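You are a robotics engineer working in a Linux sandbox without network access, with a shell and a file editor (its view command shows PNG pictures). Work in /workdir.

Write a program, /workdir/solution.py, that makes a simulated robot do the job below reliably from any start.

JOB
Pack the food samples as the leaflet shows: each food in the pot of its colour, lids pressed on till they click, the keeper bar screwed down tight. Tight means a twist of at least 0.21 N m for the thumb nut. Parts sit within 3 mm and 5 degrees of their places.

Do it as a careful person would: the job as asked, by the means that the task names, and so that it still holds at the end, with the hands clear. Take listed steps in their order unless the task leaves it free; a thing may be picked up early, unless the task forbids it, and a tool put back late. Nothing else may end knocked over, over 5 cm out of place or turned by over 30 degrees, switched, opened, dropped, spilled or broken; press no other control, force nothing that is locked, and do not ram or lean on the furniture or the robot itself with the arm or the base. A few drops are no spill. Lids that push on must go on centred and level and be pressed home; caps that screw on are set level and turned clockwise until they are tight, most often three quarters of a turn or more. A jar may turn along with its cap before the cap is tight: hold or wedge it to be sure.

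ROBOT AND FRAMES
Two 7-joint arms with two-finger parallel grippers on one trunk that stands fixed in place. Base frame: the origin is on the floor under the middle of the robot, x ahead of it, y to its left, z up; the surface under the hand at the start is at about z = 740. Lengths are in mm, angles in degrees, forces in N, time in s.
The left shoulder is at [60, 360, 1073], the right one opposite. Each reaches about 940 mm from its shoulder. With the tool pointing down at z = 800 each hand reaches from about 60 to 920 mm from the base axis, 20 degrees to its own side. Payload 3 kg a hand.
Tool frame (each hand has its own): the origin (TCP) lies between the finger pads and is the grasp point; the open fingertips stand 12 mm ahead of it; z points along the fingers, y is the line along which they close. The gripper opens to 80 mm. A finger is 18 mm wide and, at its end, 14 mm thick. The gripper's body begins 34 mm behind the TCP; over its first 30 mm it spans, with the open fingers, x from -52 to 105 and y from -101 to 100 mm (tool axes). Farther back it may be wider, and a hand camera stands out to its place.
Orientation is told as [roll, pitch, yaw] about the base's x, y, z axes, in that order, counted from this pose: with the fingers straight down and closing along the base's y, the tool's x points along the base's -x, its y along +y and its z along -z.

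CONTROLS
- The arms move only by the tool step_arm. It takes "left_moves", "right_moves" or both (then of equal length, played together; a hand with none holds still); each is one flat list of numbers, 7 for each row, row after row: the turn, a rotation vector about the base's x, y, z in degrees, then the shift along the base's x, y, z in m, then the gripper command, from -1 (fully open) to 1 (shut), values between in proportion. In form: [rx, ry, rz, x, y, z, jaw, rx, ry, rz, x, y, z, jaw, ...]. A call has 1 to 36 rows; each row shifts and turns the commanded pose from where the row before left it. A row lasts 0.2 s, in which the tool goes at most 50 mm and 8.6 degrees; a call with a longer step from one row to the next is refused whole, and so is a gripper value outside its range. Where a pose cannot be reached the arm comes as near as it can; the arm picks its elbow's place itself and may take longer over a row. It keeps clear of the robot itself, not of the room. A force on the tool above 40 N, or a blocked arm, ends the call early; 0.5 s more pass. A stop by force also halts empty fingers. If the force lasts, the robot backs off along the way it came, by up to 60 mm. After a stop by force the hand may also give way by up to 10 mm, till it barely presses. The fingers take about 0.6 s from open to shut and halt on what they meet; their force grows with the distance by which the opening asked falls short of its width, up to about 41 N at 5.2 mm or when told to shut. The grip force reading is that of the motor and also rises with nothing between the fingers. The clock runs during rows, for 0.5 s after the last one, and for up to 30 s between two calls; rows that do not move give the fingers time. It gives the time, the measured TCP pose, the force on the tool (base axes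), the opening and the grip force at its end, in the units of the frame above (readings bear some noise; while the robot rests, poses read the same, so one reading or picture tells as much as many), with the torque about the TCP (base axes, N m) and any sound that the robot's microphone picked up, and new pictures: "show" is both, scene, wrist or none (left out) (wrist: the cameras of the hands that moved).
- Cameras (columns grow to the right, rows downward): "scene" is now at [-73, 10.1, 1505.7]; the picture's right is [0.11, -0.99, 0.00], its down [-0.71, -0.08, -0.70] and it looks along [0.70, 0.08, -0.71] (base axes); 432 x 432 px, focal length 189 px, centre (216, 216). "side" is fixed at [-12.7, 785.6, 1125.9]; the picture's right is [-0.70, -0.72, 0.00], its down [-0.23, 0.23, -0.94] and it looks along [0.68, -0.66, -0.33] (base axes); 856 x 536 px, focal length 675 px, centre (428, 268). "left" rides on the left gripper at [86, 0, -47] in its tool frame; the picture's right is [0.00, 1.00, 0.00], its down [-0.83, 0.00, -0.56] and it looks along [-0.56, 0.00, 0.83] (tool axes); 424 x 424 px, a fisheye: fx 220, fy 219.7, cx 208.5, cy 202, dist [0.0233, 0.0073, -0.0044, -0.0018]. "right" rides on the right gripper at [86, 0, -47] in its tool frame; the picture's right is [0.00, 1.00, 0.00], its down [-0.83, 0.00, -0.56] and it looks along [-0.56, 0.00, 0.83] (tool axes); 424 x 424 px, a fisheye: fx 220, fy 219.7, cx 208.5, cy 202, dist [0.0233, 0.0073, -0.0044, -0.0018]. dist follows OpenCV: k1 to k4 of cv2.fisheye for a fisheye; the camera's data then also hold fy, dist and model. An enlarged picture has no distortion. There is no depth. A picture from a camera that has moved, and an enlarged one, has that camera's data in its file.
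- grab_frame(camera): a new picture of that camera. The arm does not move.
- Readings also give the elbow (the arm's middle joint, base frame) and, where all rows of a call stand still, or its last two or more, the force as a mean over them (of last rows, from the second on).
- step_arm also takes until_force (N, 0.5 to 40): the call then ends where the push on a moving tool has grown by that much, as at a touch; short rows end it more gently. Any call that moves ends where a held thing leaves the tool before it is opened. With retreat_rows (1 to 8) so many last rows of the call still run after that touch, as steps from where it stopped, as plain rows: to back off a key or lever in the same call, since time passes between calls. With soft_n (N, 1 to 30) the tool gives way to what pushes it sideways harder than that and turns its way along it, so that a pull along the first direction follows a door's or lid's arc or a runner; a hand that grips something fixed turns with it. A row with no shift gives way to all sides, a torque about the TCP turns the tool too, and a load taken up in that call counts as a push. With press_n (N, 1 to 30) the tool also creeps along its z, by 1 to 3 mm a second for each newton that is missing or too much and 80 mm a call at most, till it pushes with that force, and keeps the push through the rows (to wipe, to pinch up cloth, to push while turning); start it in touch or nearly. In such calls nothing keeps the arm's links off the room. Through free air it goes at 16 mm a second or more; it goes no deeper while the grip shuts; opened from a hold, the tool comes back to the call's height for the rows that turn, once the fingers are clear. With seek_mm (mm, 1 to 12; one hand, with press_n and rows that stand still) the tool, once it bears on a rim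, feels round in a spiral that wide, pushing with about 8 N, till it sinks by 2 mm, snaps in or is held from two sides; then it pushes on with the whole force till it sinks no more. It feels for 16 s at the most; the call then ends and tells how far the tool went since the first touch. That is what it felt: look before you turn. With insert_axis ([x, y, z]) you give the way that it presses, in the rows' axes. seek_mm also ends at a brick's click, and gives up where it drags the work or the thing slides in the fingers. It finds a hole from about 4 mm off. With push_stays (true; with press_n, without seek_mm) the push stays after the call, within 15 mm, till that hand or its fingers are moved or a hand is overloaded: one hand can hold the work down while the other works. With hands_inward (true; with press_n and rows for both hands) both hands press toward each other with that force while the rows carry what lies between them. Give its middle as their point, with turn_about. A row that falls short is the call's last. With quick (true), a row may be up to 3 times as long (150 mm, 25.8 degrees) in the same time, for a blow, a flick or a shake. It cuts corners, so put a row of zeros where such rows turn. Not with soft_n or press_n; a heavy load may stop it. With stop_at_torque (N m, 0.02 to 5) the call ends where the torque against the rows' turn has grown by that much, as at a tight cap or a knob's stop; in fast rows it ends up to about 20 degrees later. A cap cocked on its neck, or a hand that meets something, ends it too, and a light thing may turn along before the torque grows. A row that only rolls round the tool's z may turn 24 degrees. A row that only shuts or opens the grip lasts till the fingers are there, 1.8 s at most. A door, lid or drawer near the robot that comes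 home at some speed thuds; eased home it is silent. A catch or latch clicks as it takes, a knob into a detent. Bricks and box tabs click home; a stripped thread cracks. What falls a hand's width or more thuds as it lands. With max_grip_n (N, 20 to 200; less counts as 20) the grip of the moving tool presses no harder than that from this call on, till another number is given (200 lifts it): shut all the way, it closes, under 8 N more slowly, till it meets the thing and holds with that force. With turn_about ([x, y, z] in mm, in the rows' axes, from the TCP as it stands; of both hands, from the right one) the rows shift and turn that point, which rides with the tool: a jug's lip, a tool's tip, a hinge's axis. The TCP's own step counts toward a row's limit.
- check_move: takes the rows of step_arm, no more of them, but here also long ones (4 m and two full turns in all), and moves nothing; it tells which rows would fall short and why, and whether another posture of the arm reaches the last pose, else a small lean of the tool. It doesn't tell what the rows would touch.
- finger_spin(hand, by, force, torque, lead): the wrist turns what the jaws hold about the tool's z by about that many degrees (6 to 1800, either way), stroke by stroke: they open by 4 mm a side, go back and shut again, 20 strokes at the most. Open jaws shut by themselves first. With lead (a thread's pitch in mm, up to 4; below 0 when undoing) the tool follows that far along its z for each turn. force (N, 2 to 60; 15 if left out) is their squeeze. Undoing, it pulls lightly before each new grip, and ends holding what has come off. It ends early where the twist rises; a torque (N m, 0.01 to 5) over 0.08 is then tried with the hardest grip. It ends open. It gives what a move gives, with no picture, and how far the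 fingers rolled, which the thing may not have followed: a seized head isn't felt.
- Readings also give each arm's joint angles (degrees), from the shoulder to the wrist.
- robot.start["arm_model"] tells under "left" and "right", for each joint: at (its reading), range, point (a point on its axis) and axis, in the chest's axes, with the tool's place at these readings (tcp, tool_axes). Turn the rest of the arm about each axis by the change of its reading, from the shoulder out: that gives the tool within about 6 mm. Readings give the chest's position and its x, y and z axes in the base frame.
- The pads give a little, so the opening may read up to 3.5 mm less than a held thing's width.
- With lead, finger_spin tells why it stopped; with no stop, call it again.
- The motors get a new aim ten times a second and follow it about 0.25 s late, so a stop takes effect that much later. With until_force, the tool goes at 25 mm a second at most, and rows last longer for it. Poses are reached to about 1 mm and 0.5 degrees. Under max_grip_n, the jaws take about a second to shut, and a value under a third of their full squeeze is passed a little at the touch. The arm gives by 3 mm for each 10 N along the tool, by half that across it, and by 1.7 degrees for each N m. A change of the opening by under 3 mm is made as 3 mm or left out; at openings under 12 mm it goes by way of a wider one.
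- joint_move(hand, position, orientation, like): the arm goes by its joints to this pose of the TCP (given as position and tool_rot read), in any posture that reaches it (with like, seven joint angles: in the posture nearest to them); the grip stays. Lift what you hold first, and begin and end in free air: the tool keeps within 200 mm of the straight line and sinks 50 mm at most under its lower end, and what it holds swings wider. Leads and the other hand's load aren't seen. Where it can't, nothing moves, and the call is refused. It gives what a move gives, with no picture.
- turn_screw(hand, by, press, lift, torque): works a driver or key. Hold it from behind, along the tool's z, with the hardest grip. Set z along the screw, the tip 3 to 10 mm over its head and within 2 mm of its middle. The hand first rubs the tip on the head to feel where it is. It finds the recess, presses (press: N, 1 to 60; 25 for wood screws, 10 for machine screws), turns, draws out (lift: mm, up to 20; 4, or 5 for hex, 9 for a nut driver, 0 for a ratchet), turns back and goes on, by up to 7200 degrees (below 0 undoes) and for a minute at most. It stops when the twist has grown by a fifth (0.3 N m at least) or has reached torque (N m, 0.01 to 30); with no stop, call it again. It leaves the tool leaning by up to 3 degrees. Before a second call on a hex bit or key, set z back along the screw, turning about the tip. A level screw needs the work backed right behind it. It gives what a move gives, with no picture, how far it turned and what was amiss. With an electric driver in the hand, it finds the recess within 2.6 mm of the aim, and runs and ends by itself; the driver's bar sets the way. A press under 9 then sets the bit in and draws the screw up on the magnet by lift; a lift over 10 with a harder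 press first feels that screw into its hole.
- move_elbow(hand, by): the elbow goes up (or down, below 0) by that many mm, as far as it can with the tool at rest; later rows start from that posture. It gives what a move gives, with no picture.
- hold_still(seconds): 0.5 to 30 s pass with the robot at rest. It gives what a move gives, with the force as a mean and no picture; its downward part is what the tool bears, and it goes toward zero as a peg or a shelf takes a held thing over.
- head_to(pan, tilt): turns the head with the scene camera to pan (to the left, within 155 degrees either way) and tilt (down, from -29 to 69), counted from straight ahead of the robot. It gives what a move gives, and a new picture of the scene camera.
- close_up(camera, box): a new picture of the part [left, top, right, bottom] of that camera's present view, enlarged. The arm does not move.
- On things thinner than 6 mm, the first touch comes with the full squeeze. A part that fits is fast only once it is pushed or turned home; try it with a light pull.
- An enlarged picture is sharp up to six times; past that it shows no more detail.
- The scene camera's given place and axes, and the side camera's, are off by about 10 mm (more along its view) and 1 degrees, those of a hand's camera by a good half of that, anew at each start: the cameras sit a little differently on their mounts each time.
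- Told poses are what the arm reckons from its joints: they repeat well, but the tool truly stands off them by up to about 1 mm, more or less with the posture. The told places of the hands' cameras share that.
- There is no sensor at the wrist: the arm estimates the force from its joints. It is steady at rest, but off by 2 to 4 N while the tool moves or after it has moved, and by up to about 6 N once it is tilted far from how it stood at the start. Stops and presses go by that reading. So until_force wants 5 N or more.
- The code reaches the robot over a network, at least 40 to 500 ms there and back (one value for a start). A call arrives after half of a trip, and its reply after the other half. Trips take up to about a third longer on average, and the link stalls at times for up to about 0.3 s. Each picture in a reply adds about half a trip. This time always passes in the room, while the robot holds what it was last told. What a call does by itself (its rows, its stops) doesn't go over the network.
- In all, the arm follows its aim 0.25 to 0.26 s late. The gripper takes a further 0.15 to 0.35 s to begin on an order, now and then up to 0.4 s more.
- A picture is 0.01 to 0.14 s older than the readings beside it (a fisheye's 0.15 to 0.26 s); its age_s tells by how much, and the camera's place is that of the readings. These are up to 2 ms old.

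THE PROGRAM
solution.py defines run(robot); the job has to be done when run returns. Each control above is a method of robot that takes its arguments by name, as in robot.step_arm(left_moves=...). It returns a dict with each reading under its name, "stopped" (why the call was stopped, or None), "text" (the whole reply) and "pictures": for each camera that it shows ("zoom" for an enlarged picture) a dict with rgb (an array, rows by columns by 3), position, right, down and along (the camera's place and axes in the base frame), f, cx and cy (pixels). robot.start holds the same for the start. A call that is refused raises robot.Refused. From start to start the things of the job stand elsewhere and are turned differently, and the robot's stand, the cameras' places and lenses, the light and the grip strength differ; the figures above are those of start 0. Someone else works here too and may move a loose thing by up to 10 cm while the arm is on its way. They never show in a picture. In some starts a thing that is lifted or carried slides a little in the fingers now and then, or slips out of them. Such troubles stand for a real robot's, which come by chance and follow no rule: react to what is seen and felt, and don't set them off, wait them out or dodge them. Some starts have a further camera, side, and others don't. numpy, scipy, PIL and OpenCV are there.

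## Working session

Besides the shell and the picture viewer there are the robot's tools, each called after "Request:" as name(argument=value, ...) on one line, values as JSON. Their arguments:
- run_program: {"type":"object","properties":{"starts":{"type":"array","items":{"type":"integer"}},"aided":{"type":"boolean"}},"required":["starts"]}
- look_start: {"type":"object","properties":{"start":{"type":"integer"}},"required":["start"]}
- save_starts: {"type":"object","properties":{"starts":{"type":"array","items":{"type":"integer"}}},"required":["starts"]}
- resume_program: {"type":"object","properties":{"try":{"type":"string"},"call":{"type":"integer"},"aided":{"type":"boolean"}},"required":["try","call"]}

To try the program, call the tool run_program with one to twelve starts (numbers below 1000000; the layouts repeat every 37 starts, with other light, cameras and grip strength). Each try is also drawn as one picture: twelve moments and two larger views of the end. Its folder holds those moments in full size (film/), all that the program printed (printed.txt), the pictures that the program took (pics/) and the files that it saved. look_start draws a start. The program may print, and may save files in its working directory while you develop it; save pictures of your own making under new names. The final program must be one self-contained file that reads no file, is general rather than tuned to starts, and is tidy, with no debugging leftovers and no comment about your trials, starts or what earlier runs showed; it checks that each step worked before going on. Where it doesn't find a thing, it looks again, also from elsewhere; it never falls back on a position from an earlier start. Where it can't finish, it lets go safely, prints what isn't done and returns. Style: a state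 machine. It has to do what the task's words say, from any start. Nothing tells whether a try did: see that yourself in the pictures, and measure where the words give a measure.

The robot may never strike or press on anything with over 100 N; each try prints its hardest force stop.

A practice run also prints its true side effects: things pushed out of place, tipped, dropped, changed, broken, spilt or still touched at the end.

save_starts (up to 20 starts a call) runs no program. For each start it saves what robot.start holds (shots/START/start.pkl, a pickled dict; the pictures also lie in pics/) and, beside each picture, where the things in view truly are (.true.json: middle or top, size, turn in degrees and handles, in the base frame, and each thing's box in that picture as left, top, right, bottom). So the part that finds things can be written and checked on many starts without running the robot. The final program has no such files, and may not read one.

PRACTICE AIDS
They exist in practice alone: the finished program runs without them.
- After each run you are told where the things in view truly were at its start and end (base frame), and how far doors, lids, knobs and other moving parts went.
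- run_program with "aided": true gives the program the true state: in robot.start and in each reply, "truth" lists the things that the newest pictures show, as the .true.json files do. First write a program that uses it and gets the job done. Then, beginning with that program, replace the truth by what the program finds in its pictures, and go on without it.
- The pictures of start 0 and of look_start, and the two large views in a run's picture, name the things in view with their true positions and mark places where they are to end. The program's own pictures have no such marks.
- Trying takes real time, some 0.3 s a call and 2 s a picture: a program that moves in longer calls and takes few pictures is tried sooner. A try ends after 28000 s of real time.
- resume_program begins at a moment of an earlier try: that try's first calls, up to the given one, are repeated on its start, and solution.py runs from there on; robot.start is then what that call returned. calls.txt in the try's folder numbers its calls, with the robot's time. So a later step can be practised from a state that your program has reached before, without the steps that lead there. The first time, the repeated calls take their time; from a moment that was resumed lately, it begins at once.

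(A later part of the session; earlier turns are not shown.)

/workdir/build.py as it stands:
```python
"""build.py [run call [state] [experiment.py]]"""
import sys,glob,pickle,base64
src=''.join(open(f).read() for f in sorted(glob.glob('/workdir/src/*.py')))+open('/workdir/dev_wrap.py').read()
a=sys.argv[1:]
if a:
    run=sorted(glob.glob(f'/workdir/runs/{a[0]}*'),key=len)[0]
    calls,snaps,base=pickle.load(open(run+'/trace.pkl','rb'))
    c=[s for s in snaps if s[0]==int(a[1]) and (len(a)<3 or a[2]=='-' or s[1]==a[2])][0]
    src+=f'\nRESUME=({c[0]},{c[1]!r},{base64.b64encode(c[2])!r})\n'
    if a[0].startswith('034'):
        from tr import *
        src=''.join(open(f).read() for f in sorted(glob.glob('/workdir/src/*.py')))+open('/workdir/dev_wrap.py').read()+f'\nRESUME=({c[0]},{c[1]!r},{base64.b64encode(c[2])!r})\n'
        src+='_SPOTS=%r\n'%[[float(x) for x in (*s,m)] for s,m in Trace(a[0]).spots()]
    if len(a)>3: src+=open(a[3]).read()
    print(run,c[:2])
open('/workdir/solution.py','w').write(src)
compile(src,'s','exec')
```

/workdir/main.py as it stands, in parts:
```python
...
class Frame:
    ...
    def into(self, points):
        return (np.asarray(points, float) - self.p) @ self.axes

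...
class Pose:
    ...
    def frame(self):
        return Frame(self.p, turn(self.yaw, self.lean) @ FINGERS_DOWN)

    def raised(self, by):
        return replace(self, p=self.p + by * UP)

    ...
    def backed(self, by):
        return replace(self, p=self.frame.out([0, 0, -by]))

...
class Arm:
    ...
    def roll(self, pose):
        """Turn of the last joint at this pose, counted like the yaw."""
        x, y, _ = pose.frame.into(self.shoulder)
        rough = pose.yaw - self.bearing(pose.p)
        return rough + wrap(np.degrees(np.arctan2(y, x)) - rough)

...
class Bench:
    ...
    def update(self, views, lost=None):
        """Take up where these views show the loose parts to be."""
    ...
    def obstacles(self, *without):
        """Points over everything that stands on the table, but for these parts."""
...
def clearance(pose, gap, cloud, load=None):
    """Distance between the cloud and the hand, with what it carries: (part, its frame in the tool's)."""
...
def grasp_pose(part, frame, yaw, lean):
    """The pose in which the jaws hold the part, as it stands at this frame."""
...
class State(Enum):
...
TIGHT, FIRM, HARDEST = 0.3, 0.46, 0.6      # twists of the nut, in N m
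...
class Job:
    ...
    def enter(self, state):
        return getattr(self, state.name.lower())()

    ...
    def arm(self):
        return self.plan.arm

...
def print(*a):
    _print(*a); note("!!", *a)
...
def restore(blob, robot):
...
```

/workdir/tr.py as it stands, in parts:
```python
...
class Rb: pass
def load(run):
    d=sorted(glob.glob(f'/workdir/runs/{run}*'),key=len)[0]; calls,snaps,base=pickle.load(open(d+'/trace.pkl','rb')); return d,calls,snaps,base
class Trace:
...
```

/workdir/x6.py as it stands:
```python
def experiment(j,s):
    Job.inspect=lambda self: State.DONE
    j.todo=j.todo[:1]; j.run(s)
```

```bash
cd /workdir && cat > x9.py <<'E'

def experiment(j,s):
    j.todo=j.todo[1:]
    while s is not State.TIGHTEN: s=j.enter(s)
    globals().update(TIGHT=0.5,FIRM=0.55)
    try: j.enter(s)
    except Trouble as t: print(t)
E
grep " spin " runs/040_start31/log.txt; python3 build.py 040_start31 468 CHOOSE x9.py
```

```text
   [530] spin 720.00 5 [673.4 169.5 826.9] 44.90
   [531] spin 720.00 5 [673.4 169.3 824.1] 44.90
   [532] spin 638.00 6 [673.1 169.6 822.4] 44.90
/workdir/runs/040_start31 (468, 'CHOOSE')
```

Request:
resume_program(try="runs/040_start31", call=468)

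```text
start 31: the program ran to its end; ended at 1041 s after 62 calls; force stops 0; side effects: none; picture: runs/041_start31/film.png
truly, at the start (base frame, mm): sample carrier middle [673.0, 170.0, 782.0], turned -178.0 degrees; white sample pot middle [661.0, 552.0, 762.0], turned 20.0 degrees; rice ball middle [525.0, -179.0, 756.0], turned -77.0 degrees; brown sample pot middle [448.0, 514.0, 762.0], turned 106.0 degrees; chicken bite middle [596.0, -108.0, 755.0], turned -63.0 degrees; orange sample pot middle [848.0, 377.0, 762.0], turned -98.0 degrees; carrot round middle [528.0, -34.0, 755.0], turned -91.0 degrees; yellow sample pot middle [812.0, 481.0, 762.0], turned -136.0 degrees; small corn round middle [526.0, -106.0, 754.0], turned -84.0 degrees; green sample pot middle [578.0, 504.0, 762.0], turned -149.0 degrees; chayote cube middle [598.0, -36.0, 755.0], turned -70.0 degrees; red sample pot middle [574.0, 329.0, 762.0], turned -72.0 degrees; watermelon cube middle [595.0, -180.0, 755.0], turned -56.0 degrees; keeper bar middle [722.0, -91.0, 757.0], turned -99.0 degrees; pot lid middle [468.0, 213.0, 747.0], turned -122.0 degrees; pot lid middle [813.0, 591.0, 747.0], turned -15.0 degrees
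truly, at the end (base frame, mm): sample carrier middle [675.0, 168.0, 782.0], turned -178.0 degrees; white sample pot middle [760.0, 125.0, 769.0], turned 13.0 degrees; rice ball middle [757.0, 126.0, 763.0], turned -95.0 degrees; brown sample pot middle [676.0, 121.0, 769.0], turned 39.0 degrees; chicken bite middle [676.0, 119.0, 762.0], turned -1.0 degrees; orange sample pot middle [595.0, 120.0, 769.0], turned -106.0 degrees; carrot round middle [597.0, 120.0, 762.0], turned -88.0 degrees; yellow sample pot middle [755.0, 217.0, 769.0], turned -148.0 degrees; small corn round middle [753.0, 219.0, 761.0], turned -81.0 degrees; green sample pot middle [674.0, 214.0, 769.0], turned -91.0 degrees; chayote cube middle [673.0, 215.0, 762.0], turned -87.0 degrees; red sample pot middle [592.0, 211.0, 769.0], turned -74.0 degrees; watermelon cube middle [590.0, 211.0, 762.0], turned -86.0 degrees; keeper bar middle [722.0, -91.0, 757.0], turned -99.0 degrees; pot lid middle [676.0, 121.0, 790.0], turned -159.0 degrees; pot lid middle [755.0, 217.0, 790.0], turned -22.0 degrees
```

```bash
cd /workdir && grep " spin \|stroke\| twist \|heard" runs/041_start31/log.txt | cut -c1-170; for r in 19 21 22 23 26 28 29 30 31 32 33; do echo -n "$r: $(grep ' spin ' runs/040_start$r/log.txt | awk '{s+=$3} END {print s}')  "; done
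```

```text
   [488] spin 720.00 7 [673.1 169.3 828.8] 44.90
   [489] spin 720.00 5 [673.2 169.2 827.6] 44.90
   [490] << finger_spin the twist at the wrist rose to the torque asked for
   [490] spin 688.00 6 [673.  168.8 825.5] 44.90
   [507] stroke 42.40 [0.06 0.12 0.16 0.23 0.1  0.25 0.2  0.17 0.14 0.06] 0.80 10.80 0 0
   [510] twist 0.32 False False
   [517] stroke 32.80 [0.24 0.29 0.47 0.74] 0.90 7.30 0 0
   [520] twist 0.41 False False
   [524] stroke 30.70 [0.68] 0.10 10.30 0 0
   [527] twist 0.69 False False
19: 2057  21: 2085  22: 2097  23: 2088  26: 2108  28: 2100  29: 2088  30: 2078  31: 2078  32: 2104  33: 2063  
```

```bash
cd /workdir && python3 - <<'E'
from tr import *
for run,n in (('034_start45',527),('040_start82',527)):
    T=Trace(run); c=[x for x in T.snaps if x[0]<=n and x[1]=='APPROACH'][-1]; r=Rb(); r.start=dict(T.calls[n-1][2]); r.Refused=KeyError; j=restore(c[2],r)
    p=j.part; arm=j.arms[1]; cloud=j.bench.obstacles(p); print(p.frame.p,j.bench.leaflet.p,j.bench.leaflet.yaw,arm.shoulder)
def dist(pose):
    x,y,z=pose.frame.into(arm.shoulder); return np.hypot(np.hypot(x,y)-88,z+207)
for lean,yaws in [(l,(-30,-25,-20,-15)) for l in (-24,-27,-30)]+[(l,(-200,-195,-190,-185)) for l in (30,36,42,48)]:
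    for yaw in yaws:
        pose=grasp_pose(p,p.frame,yaw,lean); gap=71
        print(lean,yaw,'roll %.0f/%.0f reach %.0f'%(arm.roll(pose),arm.roll(pose.raised(60)),dist(pose)),'clear',np.array([clearance(q,gap,cloud) for q in (pose,pose.backed(15),pose.raised(60))]).round(1))
E
grep -n "carrier " runs/040_start32/log.txt | awk '{ if ($(NF-2)>1 || $(NF-2)<-1) print }' | head -5; grep -n '!!' runs/040_start32/log.txt
```

```text
[929.68 358.43 740.  ] [900.  76. 740.] 4.0 [  60.17  360.09 1072.9 ]
[929.87 359.02 740.  ] [896.  78. 740.] 4.0 [  60.   360.1 1072.8]
-24 -30 roll -38/-37 reach 730 clear [ 8.  15.  14.4]
-24 -25 roll -32/-31 reach 727 clear [ 4.8 10.2 13.8]
-24 -20 roll -26/-25 reach 725 clear [ 0.   7.1 12.6]
-24 -15 roll -19/-19 reach 723 clear [0.  4.6 9.5]
-27 -30 roll -40/-38 reach 724 clear [ 4.4 17.  14.2]
-27 -25 roll -33/-32 reach 721 clear [ 4.4 11.9 13.8]
-27 -20 roll -27/-26 reach 719 clear [ 1.8  7.8 13.6]
-27 -15 roll -20/-20 reach 717 clear [ 0.   5.6 10.3]
-30 -30 roll -41/-40 reach 719 clear [-1.6 11.4 14.1]
-30 -25 roll -35/-34 reach 716 clear [-1.6 11.4 13.7]
-30 -20 roll -28/-27 reach 714 clear [-1.6  8.8 14. ]
-30 -15 roll -22/-21 reach 712 clear [-1.6  5.8 11.1]
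30 -200 roll -208/-207 reach 714 clear [ 3.9  8.8 14. ]
30 -195 roll -202/-201 reach 712 clear [ 0.   5.8 11.1]
30 -190 roll -194/-194 reach 711 clear [0.  3.8 8.9]
30 -185 roll -187/-187 reach 710 clear [0.  0.3 6.2]
36 -200 roll -212/-210 reach 706 clear [ 6.9 11.8 14. ]
36 -195 roll -205/-203 reach 704 clear [ 3.3  6.9 12.6]
36 -190 roll -197/-196 reach 703 clear [0.  3.9 9.8]
36 -185 roll -188/-188 reach 702 clear [0.  2.  7.2]
42 -200 roll -217/-214 reach 700 clear [ 8.6 15.2 13.9]
42 -195 roll -209/-206 reach 698 clear [ 5.2  9.5 13. ]
42 -190 roll -200/-198 reach 698 clear [ 1.2  4.5 10.8]
42 -185 roll -190/-189 reach 697 clear [0.  2.  7.9]
48 -200 roll -224/-220 reach 697 clear [ 2.9 13.  13.8]
48 -195 roll -215/-211 reach 696 clear [ 2.9 13.  13.1]
48 -190 roll -204/-202 reach 696 clear [ 2.8  7.2 11.7]
48 -185 roll -192/-191 reach 695 clear [0.  2.1 8.4]
528:   [659] carrier 4 [7.88 0.75 0.  ] 2.69 0.34 421
529:   [659] carrier 24 [-1.74 -3.22  0.  ] 7.21 0.43 392
530:   [659] carrier 112 [-1.7  -0.98  0.  ] 9.69 0.66 377
63:   [85] !! grasp: the white pot is not where it was
97:   [121] !! grasp: the left hand has lost what it held
```

```bash
cd /workdir && sed -n 512,531p runs/040_start32/log.txt | cut -c1-150; python3 - <<'E'
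from tr import *
d,calls,snaps,base=load('040_start32')
for i in range(634,648):
    n,k,rep=calls[i]; s='left' if ('left_moves' in k or k.get('hand')=='left') else 'right'
    print(i+1,n,len(k.get(s+'_moves',[]))//7,rep[s+'_position'],rep[s+'_tool_rot'],rep[s+'_finger_gap'],rep[s+'_wrist_force'],rep[s+'_torque'][2])
E
grep -B3 -A6 '!!' runs/040_start29/log.txt | grep -v carrier | cut -c1-200 | head -50; grep -B22 'does not find its way' runs/040_start22/log.txt | grep "hop\|in hand\|held" | cut -c1-120
```

```text
   [619] << step_arm stopped in row 5 (left hand): the force on the tool changed by as much as was asked; the commanded pose now lies on the row's lin
   [619] hop [-2.32 -0.62  0.  ] 0.20 [0.16 0.07] [0.6 1.4 0.2]
   [624] << step_arm stopped in row 5 (left hand): the force on the tool changed by as much as was asked; the commanded pose now lies on the row's lin
   [624] hop [-1.7 -1.7  0. ] -0.10 [ 0.54 -0.16] [ 0.3  1.3 -0.5]
   [629] << step_arm stopped in row 5 (left hand): the force on the tool changed by as much as was asked; the commanded pose now lies on the row's lin
   [629] hop [-0.62 -2.32  0.  ] -0.11 [-0.33 -0.04] [-0.5  0.  -0.1]
   [634] hop [ 0.62 -2.32  0.  ] -4.39 [ 1.13 -0.34] [ 3.  -0.8  0.1]
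   [636] << step_arm stopped in row 5 (left hand): the force on the tool changed by as much as was asked; the commanded pose now lies on the row's lin
   [636] down -0.20 [ 0.9 -0.1  0.4]
[636] SPIN  t=1212
   [637] spin 720.00 5 [653.3   5.7 825.4] 44.80
   [638] spin 720.00 5 [652.8   5.6 823.1] 44.80
   [639] << finger_spin the twist at the wrist rose to the torque asked for
   [639] spin 664.00 6 [652.    4.9 820.9] 44.50
[639] TIGHTEN  t=1392
   [656] stroke 27.70 [0.26 0.06 0.07 0.07 0.23 0.16 0.12 0.17 0.14 0.04] 1.80 7.70 0 0
   [659] carrier 4 [7.88 0.75 0.  ] 2.69 0.34 421
   [659] carrier 24 [-1.74 -3.22  0.  ] 7.21 0.43 392
   [659] carrier 112 [-1.7  -0.98  0.  ] 9.69 0.66 377
   [659] twist 0.19 True False
635 step_arm 1 [653.1, 5.5, 832.1] [0.2, 0.0, -43.6] 28.8 [2.8, -0.8, 1.2] 0.1
636 step_arm 5 [653.1, 5.8, 828.1] [0.1, 0.1, -43.6] 28.8 [0.9, -0.1, 0.4] 0.22
637 finger_spin 0 [653.3, 5.7, 825.4] [0.0, 0.0, 136.2] 44.8 [-0.9, 1.6, -0.2] 0.06
638 finger_spin 0 [652.8, 5.6, 823.1] [-0.3, 0.1, 136.1] 44.8 [-1.6, 0.4, 0.3] 0.05
639 finger_spin 0 [652.0, 4.9, 820.9] [0.5, -0.2, -117.7] 44.5 [1.1, 1.3, -0.3] 0.1
640 step_arm 24 [654.4, 6.8, 827.7] [0.1, 0.0, 59.4] 44.5 [-1.6, 0.4, -0.2] 0.07
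641 step_arm 1 [652.8, 6.7, 824.9] [0.1, 0.0, 52.9] 44.5 [-2.5, 0.5, 0.2] 0.09
642 step_arm 1 [654.0, 6.1, 824.8] [0.1, 0.0, 53.0] 44.5 [-2.1, 0.5, 0.0] 0.02
643 step_arm 1 [654.0, 6.1, 824.8] [0.1, 0.0, 53.0] 44.5 [-2.4, 0.6, -0.2] 0.01
644 step_arm 1 [652.9, 6.0, 825.0] [0.1, 0.0, 53.0] 44.5 [-1.9, 0.5, 0.0] 0.02
645 step_arm 1 [652.8, 6.1, 824.5] [-0.3, 0.1, 53.0] 29.2 [-1.8, 0.7, 0.6] 0.1
646 step_arm 2 [652.9, 6.1, 824.5] [-0.4, 0.1, 53.0] 29.2 [-5.4, 3.4, 11.2] -0.01
647 step_arm 1 [652.9, 6.1, 824.5] [-0.4, 0.1, 50.6] 29.2 [-5.8, 3.3, 11.3] 0.28
648 step_arm 1 [652.9, 6.0, 824.5] [-0.5, 0.1, 48.1] 29.2 [-5.9, 3.0, 10.8] 0.08
   [205] plan rice 0 left 0.62 <[367.   7. 762.] y0 l0> <[713. 216. 806.] y-10 l0> None
   [207] score 0.00
   [207] sight rice [372.53   8.99 740.  ] [5.69 2.01 0.  ] -0.00 False
   [207] !! approach: the rice is not where it was
[207] RECOVER  t=376
[210] CHOOSE ('food', 'white') t=381
[210] APPROACH  t=381
   [210] plan rice 0 left 0.71 <[283.  -3. 762.] y0 l0> <[713. 216. 806.] y-10 l0> None
   [212] score 0.00
   [212] sight rice [281.01   5.65 740.  ] [-2.46  8.31  0.  ] -0.00 False
   [212] !! approach: the rice is not where it was
[212] RECOVER  t=385
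[215] CHOOSE ('food', 'white') t=389
[215] APPROACH  t=389
   [215] plan rice 0 left 0.78 <[208.  33. 762.] y0 l0> <[713. 216. 806.] y-10 l0> None
   [217] score 0.00
   [217] sight rice [218.38  34.77 740.  ] [10.29  2.08  0.  ] -0.00 False
   [217] !! approach: the rice is not where it was
[217] RECOVER  t=393
[220] CHOOSE ('food', 'white') t=397
[220] SEARCH  t=397
   [225] << move_elbow None left hand out of reach, approached as far as the arm can: row 1
   [228] << move_elbow None left hand out of reach, approached as far as the arm can: row 1
   [230] lost rice 90:[ 492. -251.  744.] y34 0.74 0:[ 179. -109.  740.] y-0 0.43 90:[293. 162. 740.] y83 0.35 0:[289. 102. 740.] y-0 0.30 90:[ 178. -107.  740.] y-48 0.29
--
[520] GRASP  t=930
   [522] support 0.14 70
   [522] sight thumb nut [531.65  92.03 740.  ] [4.68 6.44 0.  ] -0.00 False
   [522] !! grasp: the thumb nut is not where it was
[522] RECOVER  t=935
[525] CHOOSE ('nut', None) t=938
[525] APPROACH  t=938
   [525] plan thumb nut 0 left 15.56 <[540. 177. 756.] y-15 l0> <[667. 136. 822.] y-40 l0> None
   [527] score 0.94
   [527] sight thumb nut [538.66 176.39 740.  ] [-1.48 -1.05  0.  ] -0.00 True
   [479] held [ 0.06  0.2  15.6 ] [-0.44  0.    0.  ] -0.00 1.00 82
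   [483] in hand [-0.22  0.04  0.19] 0.01 1.00 1.00 82 53.80
   [486] hop [0. 0. 0.] -4.70 [-0.2  -0.18] [ 0.9 -2.5 -0.8]
   [490] hop [0. 0. 0.] -2.20 [-0.3   0.12] [ 0.2 -1.   0.1]
   [495] hop [0.  0.  1.2] -0.90 [0.11 0.92] [-3.3 -3.3  1.3]
   [500] hop [ 0.   0.  -1.2] -1.00 [ 0.1  -0.58] [-0.5 -1.4  0.3]
   [505] hop [0.  0.  2.4] -0.50 [ 0.31 -0.39] [ 1.1 -2.1  0.5]
   [509] hop [ 0.   0.  -2.4] -0.60 [0.4  0.33] [ 0.9 -1.5  0.8]
   [514] hop [0.  0.  3.6] -0.80 [-0.79  0.61] [ 0.3 -2.3  0.3]
   [519] hop [ 0.   0.  -3.6] -0.50 [ 0.   -0.07] [-0.4 -2.  -1.2]
```

```bash
cd /workdir && sed -n 478,500p runs/040_start32/log.txt | grep -v "<<" | cut -c1-130; sed -n '/^\[220\] SEARCH/,/CARRY/p' runs/040_start29/log.txt | grep -v "<<" | cut -c1-150; python3 build.py 040_start29 220 CHOOSE x6.py
```

```text
   [541] support 0.79 70
   [541] sight thumb nut [501.84 -68.02 740.  ] [0.63 0.31 0.  ] -0.00 True
   [544] gripped 28.80 29.94 27.70 [-0.14 -0.38 -0.4 ]
   [545] held [-2.74 -0.08 15.29] [ 2.46 -1.06  0.  ] 0.00 0.88 48
[547] CARRY  t=1101
   [549] in hand [0.69 0.17 0.29] 0.52 0.94 1.00 49 28.80
   [549] carrier 4 [ 0.06 -0.29  0.  ] -0.18 0.82 449
[549] SEAT  t=1104
   [554] hop [0. 0. 0.] 0.50 [0.55 0.05] [-0.7  0.2 -0.3]
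   [559] hop [1.04 0.6  0.  ] 0.40 [-0.29 -0.45] [-0.3  0.8 -0.4]
   [564] hop [0.  1.2 0. ] 0.31 [ 0.55 -0.25] [-0.6  1.3 -0.3]
   [569] hop [-1.04  0.6   0.  ] 0.39 [0.69 0.15] [-0.3  0.4  0. ]
   [574] hop [-1.04 -0.6   0.  ] 0.19 [0.29 0.15] [-0.6 -0.1 -0.1]
   [579] hop [-0.  -1.2  0. ] -0.00 [0.85 0.05] [-1.6 -0.4  1.6]
   [584] hop [ 1.04 -0.6   0.  ] -1.18 [ 0.91 -1.15] [-0.5 -2.1  1.6]
[220] SEARCH  t=397
   [230] lost rice 90:[ 492. -251.  744.] y34 0.74 0:[ 179. -109.  740.] y-0 0.43 90:[293. 162. 740.] y83 0.35 0:[289. 102. 740.] y-0 0.30 90:[ 178. -
   [237] lost rice 90:[ 495. -253.  744.] y15 1.18 0:[ 497. -253.  744.] y-0 1.16 0:[ 179. -109.  740.] y-0 0.43 90:[293. 162. 740.] y83 0.35 0:[ 292.
[237] APPROACH  t=456
   [237] plan rice 90 left 2.67 <[ 495. -253.  766.] y15 l0> <[713. 216. 806.] y-90 l0> None
   [241] score 0.69
   [241] sight rice [ 494.01 -253.92  744.  ] [-0.92 -0.58  0.  ] -1.53 True
[241] GRASP  t=473
   [243] support 0.86 56
   [243] sight rice [ 492.34 -253.58  744.  ] [-1.67  0.34  0.  ] -8.38 True
   [246] pinch 25.88 28.00 10.30
   [246] gripped 28.00 29.92 10.30 [ 0.26 -0.32 -0.4 ]
   [247] held [-1.33 -2.43 21.62] [ 1.28 -3.04  0.  ] -0.61 0.62 37
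[249] CARRY  t=487
/workdir/runs/040_start29 (220, 'CHOOSE')
```

Request:
resume_program(try="runs/040_start29", call=220)

```text
start 29: the program ran to its end; ended at 502 s after 38 calls; force stops 0; side effects: none; picture: runs/042_start29/film.png
truly, at the start (base frame, mm): sample carrier middle [667.0, 135.0, 782.0], turned -90.0 degrees; white sample pot middle [865.0, 464.0, 762.0], turned -180.0 degrees; rice ball middle [495.0, -254.0, 756.0], turned -76.0 degrees; brown sample pot middle [564.0, 337.0, 762.0], turned 55.0 degrees; chicken bite middle [564.0, -181.0, 755.0], turned -62.0 degrees; orange sample pot middle [733.0, 627.0, 762.0], turned 99.0 degrees; carrot round middle [494.0, -109.0, 755.0], turned -90.0 degrees; yellow sample pot middle [518.0, 438.0, 762.0], turned 13.0 degrees; small corn round middle [495.0, -181.0, 754.0], turned -83.0 degrees; green sample pot middle [631.0, 570.0, 762.0], turned -137.0 degrees; chayote cube middle [564.0, -109.0, 755.0], turned -69.0 degrees; red sample pot middle [677.0, 398.0, 762.0], turned -68.0 degrees; watermelon cube middle [565.0, -253.0, 755.0], turned -55.0 degrees; keeper bar middle [671.0, -149.0, 757.0], turned -97.0 degrees; pot lid middle [539.0, 580.0, 747.0], turned 133.0 degrees; pot lid middle [418.0, 431.0, 747.0], turned -85.0 degrees
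truly, at the end (base frame, mm): sample carrier middle [667.0, 135.0, 782.0], turned -90.0 degrees; white sample pot middle [713.0, 217.0, 769.0], turned 154.0 degrees; rice ball middle [709.0, 216.0, 763.0], turned -86.0 degrees; brown sample pot middle [712.0, 135.0, 769.0], turned 50.0 degrees; chicken bite middle [712.0, 135.0, 762.0], turned -88.0 degrees; orange sample pot middle [712.0, 53.0, 769.0], turned 93.0 degrees; carrot round middle [715.0, 49.0, 762.0], turned -86.0 degrees; yellow sample pot middle [621.0, 217.0, 769.0], turned -2.0 degrees; small corn round middle [495.0, -181.0, 754.0], turned -83.0 degrees; green sample pot middle [621.0, 135.0, 769.0], turned -158.0 degrees; chayote cube middle [564.0, -109.0, 755.0], turned -69.0 degrees; red sample pot middle [620.0, 53.0, 769.0], turned -69.0 degrees; watermelon cube middle [565.0, -253.0, 755.0], turned -55.0 degrees; keeper bar middle [671.0, -149.0, 757.0], turned -97.0 degrees; pot lid middle [539.0, 580.0, 747.0], turned 133.0 degrees; pot lid middle [418.0, 431.0, 747.0], turned -85.0 degrees
```

```bash
cd /workdir && ls && wc -l src/* && cat src/a_head.py src/b_arm.py
```

```text
ba0.pkl
ba0.py
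ba1.py
build.py
cal1.pkl
cal12.pkl
cal20.pkl
cal24.pkl
cal25.pkl
cal34.pkl
cal5.pkl
cal8.pkl
col0.py
dev_collect.py
dev_wrap.py
e1.py
e2.py
e3.py
e4.py
e5.py
ed.py
lf0.py
lf1.py
lf2.py
lib0.py
lib1.py
main.py
meas.py
mont.py
off.py
pics
runs
sg1.pkl
sg12.pkl
sg20.pkl
sg24.pkl
sg25.pkl
sg34.pkl
sg5.pkl
sg8.pkl
shots
solution.py
src
src_v1
src_v2
src_v3
src_v4
start0
t1.py
t10.py
t11.py
t11bar.txt
t12.py
t13.py
t2.py
t20.py
t21.py
t22.py
t23.py
t24.py
t25.py
t26.py
t27.py
t28.py
t3.py
t4.py
t5.py
t6.py
t7.py
t8.py
t9.py
tr.py
truth.py
v.png
v2.png
vis0.py
x1.py
x2.py
x3.py
x4.py
x5.py
x6.py
x7.py
x8.py
x9.py
   103 src/a_head.py
   205 src/b_arm.py
   140 src/c_view.py
   193 src/d_shapes.py
   478 src/e_bench.py
   294 src/f_plan.py
   611 src/g_job.py
  2024 total
"""Pack the food samples as the leaflet shows.

Order of work: six pots into the carrier, each food into the pot of its colour, six lids,
the keeper bar, the thumb nut.  Lengths are in mm, angles in degrees, forces in N.
"""
from collections import namedtuple
from contextlib import suppress
from dataclasses import dataclass, field, replace
from enum import Enum, auto
from functools import lru_cache

import cv2
import numpy as np
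from scipy.optimize import least_squares
from scipy.spatial.transform import Rotation

TABLE = 740.0
UP = np.array([0.0, 0.0, 1.0])


class Trouble(Exception):
    """A step did not work out; the job recovers and tries it again."""


# ---------------------------------------------------------------- geometry

def turn(yaw, pitch=0.0):
    """Rotation by pitch about y, then by yaw about z."""
    a, b = np.radians([yaw, pitch])
    ca, sa, cb, sb = np.cos(a), np.sin(a), np.cos(b), np.sin(b)
    return np.array([[ca * cb, -sa, ca * sb], [sa * cb, ca, sa * sb], [-sb, 0.0, cb]])


def wrap(angle, period=360.0):
    return (angle + period / 2) % period - period / 2


def unit(vectors):
    return vectors / np.maximum(np.linalg.norm(vectors, axis=-1, keepdims=True), 1e-9)


def apart(a, b):
    """Horizontal distance."""
    return float(np.hypot(a[0] - b[0], a[1] - b[1]))


def lattice(*axes):
    return np.stack(np.meshgrid(*axes, indexing="ij"), -1).reshape(-1, len(axes)).astype(float)


def spread(reach, step):
    count = int(round(reach / step))
    return np.arange(-count, count + 1) * step


def ring(radius, z, count=32, centre=(0.0, 0.0)):
    a = (np.arange(count) + 0.5) * 2 * np.pi / count
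    return np.stack([centre[0] + radius * np.cos(a), centre[1] + radius * np.sin(a),
                     np.full(count, float(z))], 1)


def ring_edge(radius, z, count=32, centre=(0.0, 0.0)):
    """Rows of (point, tangent) along a level circle."""
    points = ring(radius, z, count, centre)
    return np.hstack([points, np.cross(UP, points - [*centre, z]) / radius])


def line_edge(a, b, count):
    """Rows of (point, tangent) along a straight edge."""
    a, b = np.array(a, float), np.array(b, float)
    share = (np.arange(count)[:, None] + 0.5) / count
    return np.hstack([a + share * (b - a), np.tile(unit(b - a), (count, 1))])


@dataclass(frozen=True, eq=False)
class Frame:
    """A place and its axes."""
    p: np.ndarray
    axes: np.ndarray

    @staticmethod
    def at(x, y, z, yaw=0.0, pitch=0.0):
        return Frame(np.array([x, y, z], float), turn(yaw, pitch))

    @property
    def yaw(self):
        return float(np.degrees(np.arctan2(-self.axes[0, 1], self.axes[1, 1])))

    def out(self, points):
        return np.asarray(points, float) @ self.axes.T + self.p

    def into(self, points):
        return (np.asarray(points, float) - self.p) @ self.axes

    def moved(self, shift):
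        return Frame(self.p + shift, self.axes)

    def __matmul__(self, inner):
        return Frame(self.out(inner.p), self.axes @ inner.axes)

    def inverse(self):
        return Frame(-self.p @ self.axes, self.axes.T)


# ---------------------------------------------------------------- arms

FINGERS_DOWN = np.diag([-1.0, 1.0, -1.0])
FINGERTIP = 12.5        # ahead of the TCP
CAMERA = (86, 0, -47)   # in the tool frame
STRETCH = 709.0         # farthest the wrist's middle is sent from the shoulder
TOUCH = 8.0             # force at which a feeling move ends
GENTLE = 2.8            # squeeze that holds a food
SOFT_GRIPS = (0.865, 0.79, 0.7)     # openings for a food, as shares of its width
UPPER_ARM, FOREARM = 326.6, 392.8
USUAL_POSTURE = [0.0, 10.0, 0.0, 110.0, 0.0, 60.0, 0.0]
SURVEY_HEIGHT = TABLE + 320
BODY_BOXES = [((-21, -101, -100), (21, 101, -34)), ((-32, -101, -100), (32, 101, -56)),
              ((-53, -40, -100), (0, 40, -43)), ((0, -18, -110), (70, 18, -60)),
              ((68, -20, -110), (107, 20, -44)), ((-55, -55, -270), (55, 55, -100))]


def finger_boxes(gap):
    """Boxes (low corner, high corner) round both fingers, in the tool frame."""
    boxes = []
    for half, inner, outer, back, front in ((9, 0, 14, -9, FINGERTIP), (10, 2, 21, -20, -9),
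                                            (11, 4, 28, -36, -20)):
        boxes.append(((-half, gap / 2 + inner, back), (half, gap / 2 + outer, front)))
        boxes.append(((-half, -gap / 2 - outer, back), (half, -gap / 2 - inner, front)))
    return boxes


@dataclass(frozen=True, eq=False)
class Pose:
    """A pose of the tool.  Lean tips the fingers toward the camera's side and keeps the jaws level."""
    p: np.ndarray
    yaw: float = 0.0
    lean: float = 0.0

    @property
    def frame(self):
        return Frame(self.p, turn(self.yaw, self.lean) @ FINGERS_DOWN)

    def raised(self, by):
        return replace(self, p=self.p + by * UP)

    def at_height(self, z):
        return self.raised(z - self.p[2])

    def backed(self, by):
        return replace(self, p=self.frame.out([0, 0, -by]))

    def steps_to(self, goal, stride, swing=8.0):
        count = int(np.ceil(max(np.linalg.norm(goal.p - self.p) / stride,
                                np.hypot(goal.yaw - self.yaw, goal.lean - self.lean) / swing, 1)))
        return [Pose(self.p + s * (goal.p - self.p), self.yaw + s * (goal.yaw - self.yaw),
                     self.lean + s * (goal.lean - self.lean)) for s in np.arange(1, count + 1) / count]


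class Arm:
    """One arm: its reach, its moves and its camera."""

    def __init__(self, robot, side):
        self.robot, self.side, self.reply = robot, side, robot.start
        model = robot.start["arm_model"][side]
        self.shoulder = (np.array(robot.start["chest position"])
                         + np.array(model["point"][0]) @ np.array(robot.start["chest axes"]))
        self.sense = -np.sign(np.dot(model["axis"][6], model["tool_axes"][2]))     # of the last joint
        self.roll_range = np.sort(self.sense * np.array(model["range"][6])) + [14, -14]
        self.rest = Pose(np.array([380.0, np.copysign(620.0, self.shoulder[1]), SURVEY_HEIGHT]))
        self.lens = Lens()
        self.opening = min(self.gap, 80.0)
        self.sounds = ""

    def reading(self, name):
        return self.reply[f"{self.side}_{name}"]

    @property
    def gap(self):
        return self.reading("finger_gap")

    @property
    def squeeze(self):
        return self.reading("grasp_force")

    @property
    def twist(self):
        """Torque on the tool about the upright; only its changes are to be trusted."""
        return self.reading("torque")[2]

    @property
    def tool(self):
        """The measured tool frame."""
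        axes = Rotation.from_euler("xyz", self.reading("tool_rot"), degrees=True).as_matrix()
        return Frame(np.array(self.reading("position"), float), axes @ FINGERS_DOWN)

    @property
    def pose(self):
        tool = self.tool
        yaw = self.sense * self.reading("joint angles")[6] + self.bearing(tool.p)
        return Pose(tool.p, yaw + wrap(tool.yaw - yaw), np.degrees(np.arctan2(tool.axes[2, 0], -tool.axes[2, 2])))

    def bearing(self, point):
        return float(np.degrees(np.arctan2(point[1] - self.shoulder[1], point[0] - self.shoulder[0])))

    def roll(self, pose):
        """Turn of the last joint at this pose, counted like the yaw."""
        x, y, _ = pose.frame.into(self.shoulder)
        rough = pose.yaw - self.bearing(pose.p)
        return rough + wrap(np.degrees(np.arctan2(y, x)) - rough)

    def reaches(self, pose, spare=0.0):
        """Whether the pose keeps clear of the joints' ends, and of a straight wrist, which could flip."""
        x, y, z = pose.frame.into(self.shoulder)
        out, back = np.hypot(x, y) - 88, -z - 207       # the shoulder as seen from the wrist's middle
        span = np.hypot(out, back)
        elbow = np.arccos(min((span ** 2 + FOREARM ** 2 - UPPER_ARM ** 2) / (2 * FOREARM * span), 1.0))
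        bend = np.degrees(np.arctan2(out, back) - elbow) - 12
        return (250 < span < STRETCH + spare and bend > min(abs(pose.lean), 15) - 10 - spare
                and self.roll_range[0] - spare < self.roll(pose) < self.roll_range[1] + spare)

    def yaws(self, point, first, period):
        """The yaws first + k * period that the wrist may be able to take at this point."""
        low, high = self.roll_range + self.bearing(point) + [-30, 30]
        return np.arange(low + (first - low) % period, high, period)

    def call(self, control, **options):
        self.reply = getattr(self.robot, control)(**options)
        self.sounds += " ".join(line for line in self.reply["text"].splitlines() if "heard" in line)
        return self.reply

    def send(self, rows, **options):
        """Send rows of turn and shift.  Returns why the arm stopped early, or None."""
        moves = [float(value) for row in rows for value in (*row[:3], *row[3:] / 1000, 1 - self.opening / 40)]
        reply = self.call("step_arm", **{f"{self.side}_moves": moves}, **options)
        if np.any(rows) and "left the tool" in (reply["stopped"] or ""):
            raise Trouble(f"the {self.side} hand has lost what it held")
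        return reply["stopped"] or ("out of reach" if "out of reach" in reply["text"] else None)

    def play(self, poses, **options):
        """Pass through these poses, setting out from where the tool is measured to be."""
        for first in range(0, len(poses), 36):
            frames = [self.tool] + [pose.frame for pose in poses[first:first + 36]]
            stop = self.send([np.append(Rotation.from_matrix(b.axes @ a.axes.T).as_rotvec(degrees=True), b.p - a.p)
                              for a, b in zip(frames, frames[1:])], **options)
            if stop:
                return stop
        return None

    def go(self, *goals, stride=42.0):
        """Through free air, by way of these poses."""
        poses = []
        for goal in goals:
            poses += (poses[-1] if poses else self.pose).steps_to(goal, stride) + [goal]
        stop = self.play(poses)
        if stop and (self.reply["stopped"] or np.linalg.norm(self.tool.p - goals[-1].p) > 3):
            raise Trouble(f"the {self.side} arm stopped: {stop}")

    def touched(self, stop):
        if stop and not self.reply["stopped"]:
            raise Trouble(f"the {self.side} arm stopped: {stop}")
        return bool(stop)

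    def feel(self, goal, force=TOUCH, stride=5.0):
        """Slowly to the goal.  True if something is met on the way."""
        return self.touched(self.play(self.pose.steps_to(goal, stride), until_force=force))

    def settle(self, goal):
        """Feel to the goal and take out what the joints' friction leaves.  True if something is met."""
        for _ in range(3):
            if self.feel(goal):
                return True
            if apart(goal.p, self.tool.p) < 0.3:
                break
        return False

    def sink(self, depth, stride, **options):
        """Straight down, or up, with no sideways correction.  True if that ends early."""
        count = int(np.ceil(max(abs(depth) / stride, 1)))
        return self.touched(self.send([np.array([0, 0, 0, 0, 0, -depth / count])] * count, **options))

    def jaws(self, opening, **options):
        self.opening = float(np.clip(opening, 0, 80))
        self.send(np.zeros((1, 6)), **options)

    def pinch(self, width):
        """Close on a soft thing in one go, to somewhat under its width; further only if that gives no hold."""
        for share in SOFT_GRIPS:
            self.jaws(share * width, max_grip_n=20)
            note("pinch", share * width, self.gap, self.squeeze)
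            if self.squeeze > GENTLE:
                return
            self.jaws(width + 8)

    def untwist(self):
        """Take back a flip of the wrist or a sideways drift of the elbow, which bring joints to their ends."""
        joints = self.reading("joint angles")
        if abs(joints[4]) > 110 or joints[5] < -12:
            bearing = self.bearing(self.tool.p)
            x, y, _ = self.shoulder + 500 * turn(bearing)[:, 0]
            self.call("joint_move", hand=self.side, position=[x, y, SURVEY_HEIGHT],
                      orientation=[0.0, 0.0, bearing], like=USUAL_POSTURE)
            note("unflip", np.array(joints), np.array(self.reading("joint angles")))
        elif abs(joints[2]) > 30:
            self.call("move_elbow", hand=self.side, by=200)

    def look(self):
        self.send(np.zeros((2, 6)), show="wrist")
        return View(self.reply["pictures"][self.side], self.lens, self.tool, self.gap)
```

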